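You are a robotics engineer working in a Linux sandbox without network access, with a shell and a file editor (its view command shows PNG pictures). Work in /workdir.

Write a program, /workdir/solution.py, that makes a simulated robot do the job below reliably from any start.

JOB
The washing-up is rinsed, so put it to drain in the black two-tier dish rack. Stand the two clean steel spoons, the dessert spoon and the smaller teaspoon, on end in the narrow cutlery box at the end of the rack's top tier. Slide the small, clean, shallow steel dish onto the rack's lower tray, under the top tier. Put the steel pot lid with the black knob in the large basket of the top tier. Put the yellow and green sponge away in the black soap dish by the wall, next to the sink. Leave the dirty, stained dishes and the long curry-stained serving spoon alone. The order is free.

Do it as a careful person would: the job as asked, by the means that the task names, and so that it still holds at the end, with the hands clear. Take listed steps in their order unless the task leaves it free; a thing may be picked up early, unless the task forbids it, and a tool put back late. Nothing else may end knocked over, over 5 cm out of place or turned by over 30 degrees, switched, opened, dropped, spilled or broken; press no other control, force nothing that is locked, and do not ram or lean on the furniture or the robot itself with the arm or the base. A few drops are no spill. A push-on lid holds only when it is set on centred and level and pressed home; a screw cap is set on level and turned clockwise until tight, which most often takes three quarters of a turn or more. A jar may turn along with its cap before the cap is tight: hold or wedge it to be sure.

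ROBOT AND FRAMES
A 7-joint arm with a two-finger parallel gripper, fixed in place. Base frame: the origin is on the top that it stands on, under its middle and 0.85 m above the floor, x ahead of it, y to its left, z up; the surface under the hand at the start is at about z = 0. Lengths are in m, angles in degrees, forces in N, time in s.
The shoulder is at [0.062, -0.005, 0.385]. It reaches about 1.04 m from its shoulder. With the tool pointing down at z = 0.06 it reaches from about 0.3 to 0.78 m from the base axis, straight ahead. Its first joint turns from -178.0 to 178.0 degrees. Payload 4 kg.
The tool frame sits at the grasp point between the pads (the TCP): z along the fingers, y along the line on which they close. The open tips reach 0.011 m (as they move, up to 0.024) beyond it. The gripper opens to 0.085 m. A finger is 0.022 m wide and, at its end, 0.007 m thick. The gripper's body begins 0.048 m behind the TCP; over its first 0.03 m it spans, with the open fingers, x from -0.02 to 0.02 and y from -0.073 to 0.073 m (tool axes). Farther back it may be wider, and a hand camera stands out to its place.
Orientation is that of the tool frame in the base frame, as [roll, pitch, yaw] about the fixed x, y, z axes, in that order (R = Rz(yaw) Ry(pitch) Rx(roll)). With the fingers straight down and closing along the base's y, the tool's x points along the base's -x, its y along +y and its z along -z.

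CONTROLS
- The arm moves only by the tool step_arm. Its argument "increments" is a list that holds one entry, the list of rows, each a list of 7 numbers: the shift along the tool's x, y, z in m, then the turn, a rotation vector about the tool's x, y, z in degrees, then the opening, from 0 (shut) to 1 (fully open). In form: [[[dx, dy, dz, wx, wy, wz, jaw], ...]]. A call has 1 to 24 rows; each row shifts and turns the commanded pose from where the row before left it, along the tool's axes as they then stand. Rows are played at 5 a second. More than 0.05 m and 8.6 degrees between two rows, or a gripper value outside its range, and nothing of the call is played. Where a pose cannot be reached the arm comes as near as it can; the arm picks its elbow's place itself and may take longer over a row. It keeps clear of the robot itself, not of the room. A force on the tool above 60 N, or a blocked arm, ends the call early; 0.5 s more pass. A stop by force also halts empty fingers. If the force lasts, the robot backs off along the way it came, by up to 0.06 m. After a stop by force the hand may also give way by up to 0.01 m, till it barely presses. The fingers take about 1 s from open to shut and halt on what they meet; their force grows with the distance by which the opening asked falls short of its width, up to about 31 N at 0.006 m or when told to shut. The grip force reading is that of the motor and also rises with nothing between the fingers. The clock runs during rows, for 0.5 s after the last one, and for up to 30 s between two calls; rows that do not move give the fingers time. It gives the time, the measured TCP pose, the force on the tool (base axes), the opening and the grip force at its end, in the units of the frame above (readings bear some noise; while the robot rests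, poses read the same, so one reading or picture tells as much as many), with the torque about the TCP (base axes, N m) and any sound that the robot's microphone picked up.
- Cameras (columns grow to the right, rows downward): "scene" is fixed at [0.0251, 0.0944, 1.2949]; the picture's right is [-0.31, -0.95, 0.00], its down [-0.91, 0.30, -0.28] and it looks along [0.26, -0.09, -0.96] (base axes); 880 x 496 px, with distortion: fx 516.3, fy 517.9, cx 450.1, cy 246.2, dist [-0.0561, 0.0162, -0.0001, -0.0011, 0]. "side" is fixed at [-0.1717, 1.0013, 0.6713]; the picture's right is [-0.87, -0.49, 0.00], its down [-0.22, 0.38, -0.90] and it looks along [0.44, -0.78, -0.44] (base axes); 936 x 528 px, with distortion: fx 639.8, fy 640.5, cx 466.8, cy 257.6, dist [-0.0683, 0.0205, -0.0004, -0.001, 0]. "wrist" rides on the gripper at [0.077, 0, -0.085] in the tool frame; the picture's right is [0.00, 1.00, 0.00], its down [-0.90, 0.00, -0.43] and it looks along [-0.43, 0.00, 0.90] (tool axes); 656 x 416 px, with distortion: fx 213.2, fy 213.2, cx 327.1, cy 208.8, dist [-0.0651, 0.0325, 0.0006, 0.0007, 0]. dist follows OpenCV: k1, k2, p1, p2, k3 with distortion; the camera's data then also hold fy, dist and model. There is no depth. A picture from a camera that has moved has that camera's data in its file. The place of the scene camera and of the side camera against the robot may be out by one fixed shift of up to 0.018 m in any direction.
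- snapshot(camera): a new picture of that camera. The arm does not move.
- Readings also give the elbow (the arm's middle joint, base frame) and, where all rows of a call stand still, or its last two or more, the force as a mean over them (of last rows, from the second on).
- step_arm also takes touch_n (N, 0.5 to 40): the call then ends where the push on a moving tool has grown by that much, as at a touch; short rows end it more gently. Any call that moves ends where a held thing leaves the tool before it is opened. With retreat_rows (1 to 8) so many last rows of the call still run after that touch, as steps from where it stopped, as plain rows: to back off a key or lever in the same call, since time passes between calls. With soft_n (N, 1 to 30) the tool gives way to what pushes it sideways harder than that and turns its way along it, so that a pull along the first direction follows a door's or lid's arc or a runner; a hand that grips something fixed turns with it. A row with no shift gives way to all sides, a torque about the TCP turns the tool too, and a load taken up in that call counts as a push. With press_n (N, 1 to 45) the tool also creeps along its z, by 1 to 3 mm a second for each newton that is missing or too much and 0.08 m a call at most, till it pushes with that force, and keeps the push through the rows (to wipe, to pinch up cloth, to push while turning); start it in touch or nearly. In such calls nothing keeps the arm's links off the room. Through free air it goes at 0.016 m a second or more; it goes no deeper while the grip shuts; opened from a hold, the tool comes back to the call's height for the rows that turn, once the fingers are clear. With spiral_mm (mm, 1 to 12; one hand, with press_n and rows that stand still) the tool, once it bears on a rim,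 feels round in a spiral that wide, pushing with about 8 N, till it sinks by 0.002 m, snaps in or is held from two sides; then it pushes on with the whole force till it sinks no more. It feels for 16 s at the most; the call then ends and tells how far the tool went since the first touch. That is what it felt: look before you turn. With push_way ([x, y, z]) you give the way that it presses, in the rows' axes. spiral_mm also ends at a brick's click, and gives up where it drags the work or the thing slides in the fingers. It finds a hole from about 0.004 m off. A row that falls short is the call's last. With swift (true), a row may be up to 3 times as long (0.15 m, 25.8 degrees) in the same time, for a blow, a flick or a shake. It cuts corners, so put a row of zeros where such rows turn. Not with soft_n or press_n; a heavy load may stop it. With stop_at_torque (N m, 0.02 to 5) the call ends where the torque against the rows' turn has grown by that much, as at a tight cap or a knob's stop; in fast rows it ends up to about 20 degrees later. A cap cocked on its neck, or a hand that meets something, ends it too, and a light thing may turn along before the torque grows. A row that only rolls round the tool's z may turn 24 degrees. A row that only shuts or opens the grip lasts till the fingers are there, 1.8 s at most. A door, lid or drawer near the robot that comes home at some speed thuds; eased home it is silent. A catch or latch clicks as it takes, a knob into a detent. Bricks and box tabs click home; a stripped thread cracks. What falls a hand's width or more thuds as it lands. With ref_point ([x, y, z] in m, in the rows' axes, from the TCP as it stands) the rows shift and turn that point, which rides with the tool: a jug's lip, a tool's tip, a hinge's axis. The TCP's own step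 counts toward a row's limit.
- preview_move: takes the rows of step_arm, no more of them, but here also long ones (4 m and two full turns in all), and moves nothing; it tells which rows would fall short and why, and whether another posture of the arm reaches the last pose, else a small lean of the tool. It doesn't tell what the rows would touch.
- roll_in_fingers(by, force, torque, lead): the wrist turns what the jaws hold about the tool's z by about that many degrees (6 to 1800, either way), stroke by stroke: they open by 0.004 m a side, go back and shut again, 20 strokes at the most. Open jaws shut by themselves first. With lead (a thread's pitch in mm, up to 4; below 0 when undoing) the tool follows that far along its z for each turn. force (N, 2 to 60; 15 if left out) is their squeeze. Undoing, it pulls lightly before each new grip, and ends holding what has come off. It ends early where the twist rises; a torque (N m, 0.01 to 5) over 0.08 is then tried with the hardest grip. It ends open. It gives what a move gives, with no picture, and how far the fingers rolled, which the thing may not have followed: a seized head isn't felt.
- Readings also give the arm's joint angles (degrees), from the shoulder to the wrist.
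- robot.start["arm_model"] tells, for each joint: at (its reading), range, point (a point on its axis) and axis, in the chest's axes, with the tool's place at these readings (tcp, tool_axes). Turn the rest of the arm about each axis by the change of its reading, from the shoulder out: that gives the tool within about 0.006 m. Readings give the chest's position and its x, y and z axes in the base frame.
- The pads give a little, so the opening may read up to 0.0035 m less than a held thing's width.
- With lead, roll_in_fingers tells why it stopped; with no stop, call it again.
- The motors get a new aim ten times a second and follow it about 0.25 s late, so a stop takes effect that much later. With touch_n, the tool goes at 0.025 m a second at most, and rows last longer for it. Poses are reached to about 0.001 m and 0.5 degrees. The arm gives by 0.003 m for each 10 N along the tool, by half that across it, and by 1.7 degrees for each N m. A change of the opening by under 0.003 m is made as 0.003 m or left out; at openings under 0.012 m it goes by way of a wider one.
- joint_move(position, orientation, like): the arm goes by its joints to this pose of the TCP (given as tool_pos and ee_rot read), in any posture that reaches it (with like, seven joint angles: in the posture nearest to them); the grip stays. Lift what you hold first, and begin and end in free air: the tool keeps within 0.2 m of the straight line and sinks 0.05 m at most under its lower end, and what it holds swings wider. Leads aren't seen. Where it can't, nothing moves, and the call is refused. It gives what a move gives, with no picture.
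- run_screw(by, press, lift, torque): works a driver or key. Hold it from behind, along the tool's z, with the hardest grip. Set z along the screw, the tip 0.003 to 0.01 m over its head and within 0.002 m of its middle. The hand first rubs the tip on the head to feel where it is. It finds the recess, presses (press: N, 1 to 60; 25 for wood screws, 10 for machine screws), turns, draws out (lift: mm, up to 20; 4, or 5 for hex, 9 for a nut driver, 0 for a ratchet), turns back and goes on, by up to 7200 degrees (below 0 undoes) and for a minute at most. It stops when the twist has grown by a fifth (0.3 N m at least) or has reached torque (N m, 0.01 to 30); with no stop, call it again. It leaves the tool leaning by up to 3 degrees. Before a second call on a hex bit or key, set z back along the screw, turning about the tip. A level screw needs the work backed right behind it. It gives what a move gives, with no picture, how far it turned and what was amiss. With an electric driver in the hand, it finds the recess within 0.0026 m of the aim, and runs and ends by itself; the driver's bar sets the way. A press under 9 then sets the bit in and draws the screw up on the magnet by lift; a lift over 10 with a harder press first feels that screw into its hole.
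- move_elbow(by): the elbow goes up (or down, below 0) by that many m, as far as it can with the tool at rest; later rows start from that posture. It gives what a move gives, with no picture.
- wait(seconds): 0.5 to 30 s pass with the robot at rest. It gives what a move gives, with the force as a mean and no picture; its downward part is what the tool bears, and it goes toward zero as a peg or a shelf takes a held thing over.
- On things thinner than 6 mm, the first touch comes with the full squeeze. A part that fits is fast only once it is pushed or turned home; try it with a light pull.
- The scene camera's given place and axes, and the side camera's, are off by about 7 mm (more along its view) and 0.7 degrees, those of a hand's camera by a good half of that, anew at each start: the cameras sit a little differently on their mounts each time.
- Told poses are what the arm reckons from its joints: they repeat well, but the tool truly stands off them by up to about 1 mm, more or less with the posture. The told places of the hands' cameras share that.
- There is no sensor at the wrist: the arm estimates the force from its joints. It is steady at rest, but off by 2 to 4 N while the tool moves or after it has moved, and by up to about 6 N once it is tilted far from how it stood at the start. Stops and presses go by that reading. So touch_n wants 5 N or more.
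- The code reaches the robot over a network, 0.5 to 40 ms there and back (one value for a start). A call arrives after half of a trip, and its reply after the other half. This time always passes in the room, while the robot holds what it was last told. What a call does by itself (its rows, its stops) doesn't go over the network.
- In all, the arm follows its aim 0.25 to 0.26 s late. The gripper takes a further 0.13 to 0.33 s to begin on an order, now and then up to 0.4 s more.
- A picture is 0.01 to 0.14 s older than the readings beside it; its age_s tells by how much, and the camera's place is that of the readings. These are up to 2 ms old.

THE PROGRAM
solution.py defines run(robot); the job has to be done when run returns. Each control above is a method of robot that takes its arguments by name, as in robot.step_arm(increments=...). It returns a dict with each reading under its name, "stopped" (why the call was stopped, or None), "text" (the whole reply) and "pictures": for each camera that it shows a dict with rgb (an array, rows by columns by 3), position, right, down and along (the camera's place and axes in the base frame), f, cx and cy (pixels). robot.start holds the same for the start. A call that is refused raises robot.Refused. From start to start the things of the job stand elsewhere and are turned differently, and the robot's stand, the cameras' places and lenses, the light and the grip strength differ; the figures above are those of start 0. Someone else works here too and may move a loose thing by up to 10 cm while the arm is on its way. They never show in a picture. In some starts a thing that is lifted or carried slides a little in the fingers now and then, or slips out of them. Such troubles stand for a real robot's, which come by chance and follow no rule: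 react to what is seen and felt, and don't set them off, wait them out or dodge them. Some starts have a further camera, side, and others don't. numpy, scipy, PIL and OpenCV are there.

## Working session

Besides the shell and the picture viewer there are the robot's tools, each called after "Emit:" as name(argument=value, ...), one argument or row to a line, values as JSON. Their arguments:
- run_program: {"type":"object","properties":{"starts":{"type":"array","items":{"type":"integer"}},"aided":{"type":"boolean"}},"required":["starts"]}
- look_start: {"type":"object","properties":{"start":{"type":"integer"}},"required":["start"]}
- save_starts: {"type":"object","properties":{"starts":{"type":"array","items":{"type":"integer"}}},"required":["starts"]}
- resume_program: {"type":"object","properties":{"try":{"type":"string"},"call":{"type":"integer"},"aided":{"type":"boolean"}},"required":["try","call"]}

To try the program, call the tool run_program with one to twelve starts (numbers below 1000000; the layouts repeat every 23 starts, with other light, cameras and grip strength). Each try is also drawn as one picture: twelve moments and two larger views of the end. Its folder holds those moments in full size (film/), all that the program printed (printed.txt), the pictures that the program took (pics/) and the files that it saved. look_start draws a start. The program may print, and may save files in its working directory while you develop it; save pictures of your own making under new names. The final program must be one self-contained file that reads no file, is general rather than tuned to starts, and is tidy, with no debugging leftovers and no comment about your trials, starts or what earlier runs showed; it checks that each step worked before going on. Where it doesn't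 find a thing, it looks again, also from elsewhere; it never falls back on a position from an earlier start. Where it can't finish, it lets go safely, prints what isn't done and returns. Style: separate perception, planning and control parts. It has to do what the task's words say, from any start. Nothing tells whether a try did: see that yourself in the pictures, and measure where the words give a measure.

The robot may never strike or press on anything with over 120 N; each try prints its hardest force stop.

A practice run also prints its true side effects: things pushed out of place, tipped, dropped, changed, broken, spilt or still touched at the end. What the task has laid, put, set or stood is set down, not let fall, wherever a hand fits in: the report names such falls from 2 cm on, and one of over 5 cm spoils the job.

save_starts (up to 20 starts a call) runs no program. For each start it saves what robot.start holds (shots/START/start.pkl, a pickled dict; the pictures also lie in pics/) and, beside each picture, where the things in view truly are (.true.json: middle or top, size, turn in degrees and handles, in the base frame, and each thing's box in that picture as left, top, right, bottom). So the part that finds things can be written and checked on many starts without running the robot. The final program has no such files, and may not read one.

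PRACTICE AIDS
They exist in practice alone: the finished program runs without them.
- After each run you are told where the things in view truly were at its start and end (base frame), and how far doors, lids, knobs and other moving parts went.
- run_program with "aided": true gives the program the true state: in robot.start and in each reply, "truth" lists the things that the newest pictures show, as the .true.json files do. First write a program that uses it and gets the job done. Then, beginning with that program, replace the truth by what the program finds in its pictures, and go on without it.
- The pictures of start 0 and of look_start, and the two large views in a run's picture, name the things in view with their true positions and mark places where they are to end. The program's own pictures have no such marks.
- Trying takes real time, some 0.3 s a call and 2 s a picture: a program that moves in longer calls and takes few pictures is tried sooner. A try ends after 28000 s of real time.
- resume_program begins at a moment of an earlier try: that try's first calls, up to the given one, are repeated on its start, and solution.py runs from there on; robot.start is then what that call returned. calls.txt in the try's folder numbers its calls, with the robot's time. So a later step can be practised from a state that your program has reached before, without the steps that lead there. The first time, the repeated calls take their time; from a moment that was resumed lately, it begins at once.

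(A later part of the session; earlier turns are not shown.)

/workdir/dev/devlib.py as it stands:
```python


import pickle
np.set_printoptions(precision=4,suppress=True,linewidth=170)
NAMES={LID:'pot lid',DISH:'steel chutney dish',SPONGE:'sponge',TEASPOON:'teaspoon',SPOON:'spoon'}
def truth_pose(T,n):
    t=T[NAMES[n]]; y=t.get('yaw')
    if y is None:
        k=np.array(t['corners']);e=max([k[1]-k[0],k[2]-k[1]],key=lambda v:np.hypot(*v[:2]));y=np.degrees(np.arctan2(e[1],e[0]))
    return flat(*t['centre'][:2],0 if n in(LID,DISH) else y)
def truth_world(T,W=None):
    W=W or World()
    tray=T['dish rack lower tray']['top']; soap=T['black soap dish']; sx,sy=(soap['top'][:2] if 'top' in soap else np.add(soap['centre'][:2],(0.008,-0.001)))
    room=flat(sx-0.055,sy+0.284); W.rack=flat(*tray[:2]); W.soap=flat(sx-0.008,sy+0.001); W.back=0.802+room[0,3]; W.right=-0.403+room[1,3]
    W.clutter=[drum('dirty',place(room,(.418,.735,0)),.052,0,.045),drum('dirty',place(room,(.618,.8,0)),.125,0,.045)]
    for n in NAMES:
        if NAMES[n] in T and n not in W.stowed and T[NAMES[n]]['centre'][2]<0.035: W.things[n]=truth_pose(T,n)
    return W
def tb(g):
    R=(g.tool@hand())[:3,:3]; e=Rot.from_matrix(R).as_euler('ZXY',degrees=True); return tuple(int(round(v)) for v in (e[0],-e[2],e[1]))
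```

```bash
cd /workdir; grep "dessert" runs/028_start11/log.txt | grep -v "lies_at" | cut -c1-170; grep "LEFT\|left the" runs/028_start11/log.txt | cut -c1-160; grep "find" runs/028_start11/log.txt | grep -v "NOT FOUND\|dessert" | head; grep -h "PLAN sponge" runs/02[567]*/log.txt | grep final | cut -c1-120
```

```text
[484]   find dessert spoon 12 #12 [0.565 0.109] 168 up 0.0,1.0 lik [0.9] err [-0. -3.] -0.9 tilt 17
[773]   find dessert spoon 3 #63 [0.565 0.109] 169 up 0.0,1.0 lik [1.11, 1.11] err [ 0.2 -2.8] -0.4 tilt 17
[773] PLAN dessert spoon DRAG (0.33, 60, -27) head 60 -> 60 berth [0.514 0.195] 12 p [  42.   61.   32.   80.  -12.   66. -133.] cpu 37
[798]   dragged dessert spoon want [0.514  0.1951] true [0.517, 0.175, 0.009] yaw 162.0 tilt 17
[815]   find dessert spoon 3 #68 [0.517 0.173] 162 up 0.0,1.0 lik [1.05] err [-0.4 -2.2] -0.4 tilt 17
[815] PLAN dessert spoon final (-0.18, 180, -20) head -18 -> -90 berth [-0.036  0.209] 3 p [  1.  64. -24.  68.  11.  68. 141.] cpu 44
[852] !! Trouble with the dessert spoon: it is not in the hand.
[868]   find dessert spoon 3 #74 [0.522 0.169] 168 up 0.0,1.0 lik [1.05, 1.04] err [ 0. -3.] -0.3 tilt 17
[868] PLAN dessert spoon final (-0.18, 180, -20) head -12 -> -90 berth [-0.036  0.209] 4 p [  6.  64. -16.  65.   5.  70. 150.] cpu 50
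[912] !! Trouble with the dessert spoon: it is not in the hand.
[928]   find dessert spoon 3 #80 [0.542 0.166] 167 up 0.0,1.0 lik [1.11, 1.11] err [0.5 0.1] -0.0 tilt 4
[928] PLAN dessert spoon final (-0.18, 180, -20) head -13 -> -90 berth [-0.036  0.209] 5 p [  2.  67. -23.  60.  12.  74. 146.] cpu 56
[963]   lifted dessert spoon w 0.0106 true [0.541, 0.165, 0.079] yaw 168.0 tilt 2 inhand [33 -1 30] nominal [29  0 39]
[968]   above dessert spoon w 0.0106 true [0.494, 0.015, 0.395] yaw -95.0 tilt 104 inhand [32 -1 31]
[980]   down dessert spoon true [0.493, 0.035, 0.271] yaw -91.0 tilt 107
[982]   in_place dessert spoon #83 True 1.01 want [0.495 0.02  0.274] true [0.493, 0.035, 0.271] yaw -91.0 tilt 107
[846]    stop: stopped in row 5: the held thing left the tool; the commanded pose is   [0.5541, 0.1594, 0.0967] [-0.9, -1.4, -0.8] w 0.0
[905]    stop: stopped in row 5: the held thing left the tool; the commanded pose is   [0.5606, 0.16, 0.0961] [0.0, -0.9, -1.2] w 0.0
[1014]   find teaspoon 8 #92 [0.467 0.072] 173 up 0.0,1.0 lik [0.73] err [30.1 40.3] -94.2 tilt 110
[1064]   find teaspoon 8 #103 [0.408 0.07 ] 2 up 0.0,1.0 lik [0.73] err [-29.2  37.8] 94.7 tilt 110
[1079]   find teaspoon 3 #106 [ 0.287 -0.025] 87 up 0.0,1.0 lik [0.66] err [-150.3  -57.2] 179.6 tilt 110
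[1122]   find teaspoon 3 #109 [ 0.283 -0.18 ] -91 up 0.0,1.0 lik [0.65] err [-153.9 -212.4] 1.6 tilt 110
[1148]   find teaspoon 2 #111 [ 0.283 -0.237] -92 up 0.0,1.0 lik [0.66] err [-155.2 -268.7] 5.5 tilt 110
[1439]   find teaspoon 8 #169 [0.409 0.072] 6 up 0.0,1.0 lik [0.73] err [-29.4  40. ] 102.8 tilt 110
[1450]   find teaspoon 3 #172 [0.363 0.063] 178 up 0.0,1.0 lik [0.69] err [-75.1  30.7] -85.0 tilt 110
[1511]   find teaspoon 8 #183 [0.408 0.072] 6 up 0.0,1.0 lik [0.72] err [-29.7  40.1] 102.9 tilt 110
[1522]   find teaspoon 3 #186 [0.363 0.063] 178 up 0.0,1.0 lik [0.69] err [-74.9  30.7] -85.0 tilt 110
[1582]   find teaspoon 8 #197 [0.407 0.072] 6 up 0.0,1.0 lik [0.73] err [-30.6  40. ] 102.9 tilt 110
[338] PLAN sponge final (15, 0, 0) head -88 -> 180 berth [-0.494 -0.144] 3 p [ 44.  65. -39.  75.  44.  71.   1.] cpu 63
[202] PLAN sponge final (0, 0, 0) head -1 -> 180 berth [-0.508 -0.144] 7 p [ 46.  73.  -7.  36.   7.  70. 128.] cpu 40
[214] PLAN sponge final (15, 0, 0) head 8 -> -179 berth [-0.513 -0.146] 3 p [ 63.  75.  36.  39. -28.  61. 144.] cpu 45
[204] PLAN sponge final (-30, 0, 0) head -163 -> 0 berth [-0.502 -0.144] 9 p [ 51.  74.  -0.  43.  26.  40. -50.] cpu 40
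[212] PLAN sponge final (0, 0, 0) head 83 -> -14 berth [-0.51  -0.146] 4 p [  69.   82.   64.   31.  -63.   84. -138.] c
[255] PLAN sponge final (0, 0, 0) head 44 -> 0 berth [-0.498 -0.143] 6 p [  77.   51.   37.  105.  -47.   40. -148.] cpu
[252] PLAN sponge final (0, 0, 0) head -46 -> 165 berth [-0.496 -0.144] 3 p [ 74.  53.  27.  93. -32.  42. 102.] cpu 61
[195] PLAN sponge final (-30, 0, 0) head -108 -> 1 berth [-0.512 -0.146] 18 p [ 28.  73. -22.  50.   2.  35.  41.] cpu 3
[207] PLAN sponge final (15, 0, 0) head 42 -> 179 berth [-0.496 -0.145] 7 p [  57.   67.   30.   59.  -37.   47. -162.] 
[248] PLAN sponge final (15, 0, 0) head 42 -> 179 berth [-0.496 -0.145] 8 p [  54.   66.   23.   59.  -28.   45. -167.] 
[204] PLAN sponge final (15, 0, 0) head 8 -> -180 berth [-0.512 -0.145] 3 p [ 63.  75.  36.  39. -28.  60. 144.] cpu 40
[209] PLAN sponge final (0, 0, 0) head 84 -> -15 berth [-0.509 -0.146] 3 p [  68.   81.   57.   30.  -57.   82. -139.] c
[223] PLAN sponge final (0, 0, 0) head -95 -> 179 berth [-0.513 -0.145] 15 p [ 71.  63.  32.  70. -34.  57.  51.] cpu 54
[206] PLAN sponge final (-30, 0, 0) head -98 -> 0 berth [-0.493 -0.146] 18 p [ 31.  75. -22.  44.  -2.  41.  50.] cpu 40
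```

```bash
cd /workdir; wc -l dev/src/*; cat dev/mk.sh; ls runs | tail -20
```

```text
  135 dev/src/00_head.py
  221 dev/src/10_view.py
  255 dev/src/12_things.py
   64 dev/src/14_eye.py
  137 dev/src/20_kin.py
  148 dev/src/22_plan.py
  114 dev/src/24_task.py
  350 dev/src/26_moves.py
   97 dev/src/30_arm.py
  257 dev/src/40_job.py
 1778 total
#!/bin/bash
# mk.sh -> final program; mk.sh dev -> with logging
cd /workdir; cat dev/src/*.py > solution.py
if [ -n "$1" ]; then cat dev/devlib.py dev/log.py >> solution.py; fi
if [ -n "$2" ]; then cat "$2" >> solution.py; fi
python3 -m py_compile solution.py
023_start4
023_start5
023_start6
024_start3
024_start5
025_start1
025_start2
026_start1
026_start3
026_start4
026_start5
026_start6
026_start7
027_start10
027_start11
027_start3
027_start5
027_start8
027_start9
028_start11
```

```bash
cd /workdir/dev/src; cat 00_head.py 10_view.py
```

```text
"""Puts the rinsed washing-up in the dish rack and the sponge in the soap dish.

Perception finds the furniture and the things with the hand's camera, planning chooses grasps and
collision-free motions, and control carries them out and checks each step.
Lengths are in metres and poses are 4 x 4 matrices in the base frame.
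"""
import itertools
from dataclasses import dataclass, field, replace

import cv2
import numpy as np
from scipy.spatial.transform import Rotation as Rot

# Geometry ---------------------------------------------------------------------------------------

X, Y, Z = np.eye(3)
inv = np.linalg.inv


def unit(v):
    v = np.asarray(v, float)
    return v / np.maximum(np.linalg.norm(v, axis=-1, keepdims=True), 1e-12)


def spin(axis, angle):
    """Rotation matrices about a unit axis by angles in radians (any batch shape)."""
    x, y, z = axis
    k = np.array([[0, -z, y], [z, 0, -x], [-y, x, 0]], float)
    a = np.asarray(angle, float)[..., None, None]
    return np.eye(3) + np.sin(a) * k + (1 - np.cos(a)) * (k @ k)


def frame(position=(0, 0, 0), rotation=np.eye(3)):
    pose = np.eye(4)
    pose[:3, :3], pose[:3, 3] = rotation, position
    return pose


def shift(x=0.0, y=0.0, z=0.0):
    return frame((x, y, z))


def turn(axis, degrees):
    return frame(rotation=spin(axis, np.radians(degrees)))


def flat(x, y, yaw=0.0, z=0.0):
    """The pose of a thing that stands level."""
    return shift(x, y, z) @ turn(Z, yaw)


def yaw_of(pose):
    return np.degrees(np.arctan2(pose[1, 0], pose[0, 0]))


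def wrapped(degrees):
    return (degrees + 180) % 360 - 180


def place(pose, points):
    """Points given in a pose's own axes, in the base frame."""
    return np.asarray(points, float) @ pose[:3, :3].T + pose[:3, 3]


def hand(heading=0.0, tilt=0.0, bank=0.0):
    """The tool's orientation, in degrees. The camera looks toward the heading. A positive tilt swings
    the fingers from straight down toward the heading (camera below), a positive bank to its left."""
    return turn(Z, heading) @ turn(X, bank) @ turn(Y, -tilt) @ np.diag([-1.0, 1.0, -1.0, 1.0])


def between(a, b, step=0.01, degrees=3.0):
    """Evenly spaced poses on the straight way from a to b, without a."""
    move, twist = b[:3, 3] - a[:3, 3], Rot.from_matrix(a[:3, :3].T @ b[:3, :3]).as_rotvec()
    count = int(np.ceil(max(np.linalg.norm(move) / step, np.degrees(np.linalg.norm(twist)) / degrees, 1) - 1e-6))
    return [frame(a[:3, 3] + t * move, a[:3, :3] @ Rot.from_rotvec(t * twist).as_matrix())
            for t in np.arange(1, count + 1) / count]


def through(poses, step=0.01, degrees=3.0):
    """Evenly spaced poses on the straight ways through some poses."""
    return [poses[0]] + [pose for a, b in zip(poses, poses[1:]) for pose in between(a, b, step, degrees)]


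def raised(pose, by):
    return shift(z=by) @ pose


def nudge(numbers):
    """The small motions that rows of six numbers stand for: a shift and a rotation vector."""
    motion = np.tile(np.eye(4), (*np.shape(numbers)[:-1], 1, 1))
    motion[..., :3, 3], motion[..., :3, :3] = numbers[..., :3], Rot.from_rotvec(numbers[..., 3:]).as_matrix()
    return motion


def least(costs, size, rounds, count):
    """Numbers, each of about 0 +- 1, with the least cost, by drawing trials ever closer to the best ones."""
    rng = np.random.default_rng(0)
    middle, shape = np.zeros(size), np.eye(size)
    for _ in range(rounds):
        trials = middle + rng.normal(size=(count, size)) @ np.linalg.cholesky(shape).T
        best = trials[np.argsort(costs(trials))[:count // 6]]
        gain = best.mean(0) - middle
        middle, shape = middle + gain, 0.25 * shape + 0.75 * (np.cov(best.T) + 0.4 * np.outer(gain, gain))
    return middle


# What the things look like ------------------------------------------------------------------------

LID, DISH, SPONGE, TEASPOON, SPOON = "pot lid", "steel dish", "sponge", "teaspoon", "dessert spoon"
LID_RADIUS, LID_HEIGHT, KNOB_RADIUS, KNOB_LEVEL = 0.106, 0.056, 0.018, 0.049
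DISH_RADIUS, DISH_HEIGHT = 0.046, 0.03
SPONGE_SIZE = (0.09, 0.06, 0.032)
SPOON_LENGTH = {TEASPOON: 0.14, SPOON: 0.189}
# Stations along a spoon from the handle's end to the bowl's tip: place, half width and height, in lengths.
SPOON_SHAPE = np.array([[-0.494, 0.018, 0.008], [-0.48, 0.029, 0.008], [-0.42, 0.031, 0.008], [-0.3, 0.028, 0.016],
                        [-0.13, 0.022, 0.048], [0.0, 0.018, 0.069], [0.135, 0.017, 0.09], [0.185, 0.03, 0.08],
                        [0.226, 0.08, 0.072], [0.265, 0.1, 0.069], [0.306, 0.106, 0.068], [0.386, 0.098, 0.068],
                        [0.456, 0.066, 0.07], [0.49, 0.038, 0.072], [0.504, 0.008, 0.073]])
# How a spoon can come to rest: hollow side up, rolled to either side, or upside down.
SPOON_ROLLS = (np.eye(4), turn(X, 17), turn(X, -17))
SPOON_FLIP = {name: shift(z=0.105 * length) @ turn(Y, 4) @ turn(X, 180) for name, length in SPOON_LENGTH.items()}
# The rack, in its own frame: x from its open front to its back, y toward the cutlery box.
RACK, SOAP_DISH = "dish rack", "soap dish"
RACK_HALF, RACK_TOP, TIER_FLOOR, TRAY_FLOOR, RIB_TOP = (0.1455, 0.2455), 0.273, 0.179, 0.033, 0.217
DIVIDER, DIVIDER_TOP, BOX_END, BASKET_MIDDLE = 0.13, 0.2704, 0.229, -0.048
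# The rim of the fish-shaped soap dish, whose tail points along its x, and the scouring pad in it.
SOAP_RIM = [(0.146, 0.032), (0.118, 0.055), (0.075, 0.078), (0.03, 0.093), (-0.01, 0.097), (-0.055, 0.088),
            (-0.095, 0.06), (-0.123, 0.025), (-0.155, -0.045), (-0.125, -0.078), (-0.065, -0.093), (0, -0.096),
            (0.065, -0.093), (0.118, -0.078), (0.154, -0.06), (0.143, -0.035), (0.138, -0.003)]
SOAP_TOP, SOAP_PAD = 0.05, flat(0.042, -0.006, 8, 0.016)


def spoon_point(name, along):
    """The point of a spoon's shaft or rim that lies so many lengths from its middle toward its tip."""
    return SPOON_LENGTH[name] * np.array([along, 0, np.interp(along, SPOON_SHAPE[:, 0], SPOON_SHAPE[:, 2])])


# Perception: pictures and the counter's pattern ---------------------------------------------------

def blur(image, sigma):
    return cv2.GaussianBlur(image, (0, 0), sigma)


def sample(image, uv, outside=0.0):
    """Bilinear samples of an image at pixel positions (..., 2)."""
    at = np.asarray(uv, np.float32).reshape(-1, 2)
    padded = np.resize(at, (-(-len(at) // 1024), 1024, 2))
    values = cv2.remap(image, padded, None, cv2.INTER_LINEAR, borderValue=(outside,) * 4)
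    return values.reshape(-1, *image.shape[2:])[:len(at)].reshape(*np.shape(uv)[:-1], *image.shape[2:])


def adjust(misfit, count):
    """Numbers, each expected to be 0 +- 1, that best explain misfits of about 1 with some outliers."""
    numbers = np.zeros(count)
    for step in range(7):
        gaps = misfit(numbers)
        if step in (0, 3):
            slopes = np.stack([(misfit(numbers + 0.1 * e) - gaps) / 0.1 for e in np.eye(count)], 1)
        weighted = slopes.T / (1 + (gaps / max(16 / 2 ** step, 1)) ** 2)
        numbers -= np.linalg.solve(weighted @ slopes + np.eye(count), weighted @ gaps + numbers)
    return numbers


@dataclass
class Camera:
    """A camera's pose (x to the right, y down, z along its view) and lens (fx, fy, cx, cy, k1, k2, p1, p2)."""
    pose: np.ndarray
    lens: np.ndarray

    def project(self, points):
        """The pixels that show points; those behind the camera or far to its side get (-1000, -1000)."""
        fx, fy, cx, cy, k1, k2, p1, p2 = map(float, self.lens)
        x, y, z = np.moveaxis((np.asarray(points) - self.pose[:3, 3]) @ self.pose[:3, :3], -1, 0)
        ahead = z > 0.4 * np.hypot(x, y)
        x, y = x / np.where(ahead, z, 1), y / np.where(ahead, z, 1)
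        r2 = x * x + y * y
        gain = 1 + r2 * (k1 + k2 * r2) + 2 * (p1 * y + p2 * x)
        uv = np.stack([fx * (x * gain + p2 * r2) + cx, fy * (y * gain + p1 * r2) + cy], -1)
        return np.where(ahead[..., None], uv, -1000)

    def hit(self, uv, level=0.0):
        """The points at a height that pixels show."""
        fx, fy, cx, cy = self.lens[:4]
        xy = cv2.undistortPointsIter(np.array(uv, float).reshape(-1, 1, 2), np.array([[fx, 0, cx], [0, fy, cy], Z]),
                                     self.lens[4:], None, None, (cv2.TERM_CRITERIA_COUNT, 12, 0))[:, 0]
        rays = np.c_[xy, np.ones(len(xy))] @ self.pose[:3, :3].T
        return self.pose[:3, 3] + rays * (level - self.pose[2, 3]) / rays[:, 2:]

    def corrected(self, numbers):
        return Camera(self.pose @ nudge(numbers), self.lens)


class View:
    """A picture of the hand's camera, with the tool's pose and the opening of the fingers."""

    def __init__(self, picture, tool, opening):
        axes = np.array([picture[key] for key in ("right", "down", "along")], float).T
        lens = [picture["f"], picture["fy"], picture["cx"] - 0.5, picture["cy"] - 0.5, *picture["dist"][:4]]
        self.told = Camera(frame(picture["position"], Rot.from_matrix(axes).as_matrix()), np.array(lens, float))
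        self.tool, self.opening, self.rgb = tool, opening, np.asarray(picture["rgb"], np.uint8)
        self.grey = np.log(cv2.cvtColor(self.rgb, cv2.COLOR_RGB2GRAY).astype(np.float32) + 8)
        self.brightness = np.percentile(self.rgb.mean(2), 75)
        tone = blur(np.log(self.rgb.astype(np.float32) + 8), 0.6)
        self.slope_down, self.slope_across = np.gradient(tone, axis=(0, 1))
        self.camera = self.free = self.pattern = self.weight = self.lines = self.cover = None

    def seen_by(self, camera):
        """Sets the camera, marks the pixels that the hand leaves free, and maps the picture onto the counter."""
        self.camera = camera
        self.free = np.ones(self.grey.shape, np.float32)
        pads, body = hand_spheres(self.opening)
        corners = np.array(list(itertools.product((-0.9, 0.9), repeat=3)))
        links = body[:16].reshape(2, 2, 4, 4)
        for part in (pads[pads[:, 1] < 0], pads[pads[:, 1] > 0], links[:, 0], links[:, 1], body[16:19]):
            part = part.reshape(-1, 1, 4)
            uv = camera.project(place(self.tool, part[..., :3] + (part[..., 3:] + 0.001) * corners)).reshape(-1, 2)
            cv2.fillConvexPoly(self.free, cv2.convexHull(uv[uv[:, 0] > -1000].astype(np.int32)), 0)
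        self.free[-75:] = self.free[:2] = self.free[:, :2] = self.free[:, -2:] = 0

        uv = camera.project(cell_points()).astype(np.float32)
        down, across = np.gradient(uv[::4, ::4], 4, axis=(0, 1))
        area = np.abs(down[..., 0] * across[..., 1] - down[..., 1] * across[..., 0])
        fineness = cv2.resize(area / np.sqrt((down ** 2 + across ** 2).sum(2) / 2 + 1e-6), CELLS[::-1])
        glare = cv2.morphologyEx((self.rgb.max(2) > 235).astype(np.float32), cv2.MORPH_OPEN, np.ones((11, 11)))
        free = cv2.erode(cv2.remap(self.free * (1 - glare), uv, None, cv2.INTER_NEAREST), np.ones((5, 5)))
        self.weight = free * np.clip(2 * fineness - 0.7, 0, 1)
        sharp, soft = (cv2.remap(image, uv, None, cv2.INTER_LINEAR, borderMode=cv2.BORDER_REFLECT)
                       for image in (self.grey, blur(self.grey, 1)))
        grey = sharp + np.clip(fineness - 1.2, 0, 1) * (soft - sharp)
        pattern = blur(grey, 0.7) - blur(grey, 2.0)
        self.pattern = pattern / np.exp(0.5 * blur(np.log(blur(pattern ** 2, 2) + 0.02 ** 2), 10))
        dy, dx = np.gradient(self.pattern)
        xx, xy, yy = blur(dx * dx, 3), blur(dx * dy, 3), blur(dy * dy, 3)
        self.lines = np.clip(4 * np.hypot(xx - yy, 2 * xy) / (xx + yy + 0.01) - 2.2, 0, 1)
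        self.cover = np.maximum(self.lines, 0.4)

    def colours(self, points):
        """The colours at which points are seen, and whether they are."""
        uv = self.camera.project(points)
        return sample(self.rgb, uv).astype(np.float32), sample(self.free, uv)

    def edges(self, points, directions, faint=0.06):
        """How plainly edges run through some points in some directions, from -1 to 1, and whether they are seen."""
        uv = self.camera.project(points)
        du, dv = np.moveaxis(unit(self.camera.project(points + 0.001 * directions) - uv)[..., None], -2, 0)
        down, across = sample(self.slope_down, uv), sample(self.slope_across, uv)
        over, along = ((du * down - dv * across) ** 2).mean(-1), ((du * across + dv * down) ** 2).mean(-1)
        return (over - 3 * along) / (over + 3 * along + faint ** 2) + 0.25, sample(self.free, uv)

    def covered(self, points):
        """How surely the counter behind some points is hidden, from 0 to 1, and what this view's word weighs."""
        eye = self.camera.pose[:3, 3]
        cells = cell_of(eye + (points - eye) * eye[2] / np.maximum(eye[2] - points[..., 2:], 1e-3))
        return sample(self.cover, cells), sample(self.weight, cells)


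CELL, CORNER, CELLS = 0.0015, np.array([-0.05, -0.4]), (580, 800)


def cell_points(level=0.0, every=1):
    """The grid on which the counter is mapped: x runs down its rows and y along its columns."""
    x, y = (first + CELL * np.arange(0, count, every) for first, count in zip(CORNER, CELLS))
    return np.stack(np.broadcast_arrays(x[:, None], y, level), -1)


def cell_of(points):
    return ((np.asarray(points)[..., :2] - CORNER) / CELL)[..., ::-1]


class Counter:
    """The speckles of the granite as all views show them. They serve to correct the camera's place,
    and to tell things from the counter: whatever lies there hides them."""
    MOUNT_ERROR = np.array([0.003, 0.003, 0.008] + [0.007] * 3)
    POSE_ERROR = np.array([0.0005] * 3 + [0.001] * 3)
    MATCH_ERROR = 0.0004

    def __init__(self):
        self.correction = np.zeros(6)
        self.mosaic = np.zeros((2, *CELLS), np.float32)

    @staticmethod
    def matches(first, second, both, reach):
        """Points where two patterns show the same speckles: as the first and as the second has them."""
        half, found = 11, []
        rows, columns = np.nonzero(cv2.erode(both.astype(np.uint8), np.ones((2 * half + 1,) * 2))[::18, ::18])
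        for i, j in zip(18 * rows, 18 * columns):
            wide = half + reach
            if min(i, j) < wide or i + wide >= CELLS[0] or j + wide >= CELLS[1]:
                continue
            fit = cv2.matchTemplate(second[i - wide:i + wide + 1, j - wide:j + wide + 1],
                                    first[i - half:i + half + 1, j - half:j + half + 1], cv2.TM_CCOEFF_NORMED)
            u, v = np.unravel_index(fit.argmax(), fit.shape)
            if min(u, v) == 0 or max(u, v) == 2 * reach or fit[u, v] < 0.6:
                continue
            sides = np.array([[fit[u - 1, v], fit[u + 1, v]], [fit[u, v - 1], fit[u, v + 1]]])
            fraction = (sides[:, 0] - sides[:, 1]) / (2 * sides.sum(1) - 4 * fit[u, v] - 1e-9)
            found.append([(i, j), np.array([i + u, j + v]) - reach + fraction])
        spots = CORNER + CELL * np.reshape(found, (-1, 2, 2))
        return np.concatenate([spots, np.zeros((len(spots), 2, 1))], 2).transpose(1, 0, 2)

    def calibrate(self, views, reach):
        """Finds the error of the camera's mount and lens, and of each view's place, where views overlap."""
        for view in views:
            view.seen_by(view.told.corrected(self.correction))
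        owners, pixels = [], []
        for (i, a), (j, b) in itertools.combinations(enumerate(views), 2):
            here, there = self.matches(a.pattern, b.pattern, np.minimum(a.weight, b.weight) > 0.2, reach)
            owners += [(i, j)] * len(here)
            pixels += list(np.stack([a.camera.project(here), b.camera.project(there)], 1))
        owners, pixels = np.reshape(owners, (-1, 2)), np.reshape(pixels, (-1, 2, 2))

        def cameras(numbers):
            return [view.told.corrected(numbers[:6] * self.MOUNT_ERROR).corrected(own * self.POSE_ERROR)
                    for view, own in zip(views, numbers[6:].reshape(-1, 6))]

        def misfit(numbers):
            spots = np.zeros((len(owners), 2, 3))
            for i, camera in enumerate(cameras(numbers)):
                if (owners == i).any():
                    spots[owners == i] = camera.hit(pixels[owners == i])
            return (spots[:, 0, :2] - spots[:, 1, :2]).ravel() / self.MATCH_ERROR

        numbers = adjust(misfit, 6 + 6 * len(views))
        self.correction = numbers[:6] * self.MOUNT_ERROR
        for view, camera in zip(views, cameras(numbers)):
            view.seen_by(camera)

    @staticmethod
    def share(view):
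        """What a view adds to the mosaic: its weighted pattern and the weight, which is small where it is covered."""
        weight = view.weight * (0.02 + (1 - view.cover) ** 4)
        return np.stack([weight * view.pattern, weight])

    def take_in(self, views):
        """Adds views to the mosaic, and marks each as covered where it differs from all the others."""
        self.mosaic += sum(map(self.share, views))
        for view in views * 2:
            self.mosaic -= self.share(view)
            other = self.mosaic[0] / (self.mosaic[1] + 1e-3)
            power = np.minimum(blur(view.pattern ** 2 + other ** 2, 1.4), 1.5)
            differs = (blur((view.pattern - other) ** 2, 1.4) + 0.1) / (power + 0.1)
            view.cover = np.clip(1.4 * differs - 0.4, view.lines, 1)
            self.mosaic += self.share(view)

    def register(self, view):
        """Finds the true place of a further view's camera by fitting the view to the mosaic."""
        camera = view.told.corrected(self.correction)
        view.seen_by(camera)
        pattern, weight = self.mosaic
        here, there = self.matches(view.pattern, pattern / (weight + 1e-3), np.minimum(view.weight, weight) > 0.1, 4)
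        if len(here) > 8:
            uv = camera.project(here)
            numbers = adjust(lambda n: (camera.corrected(n * self.POSE_ERROR).hit(uv) - there)[:, :2].ravel()
                             / self.MATCH_ERROR, 6)
            view.seen_by(camera.corrected(numbers * self.POSE_ERROR))
        return view
```

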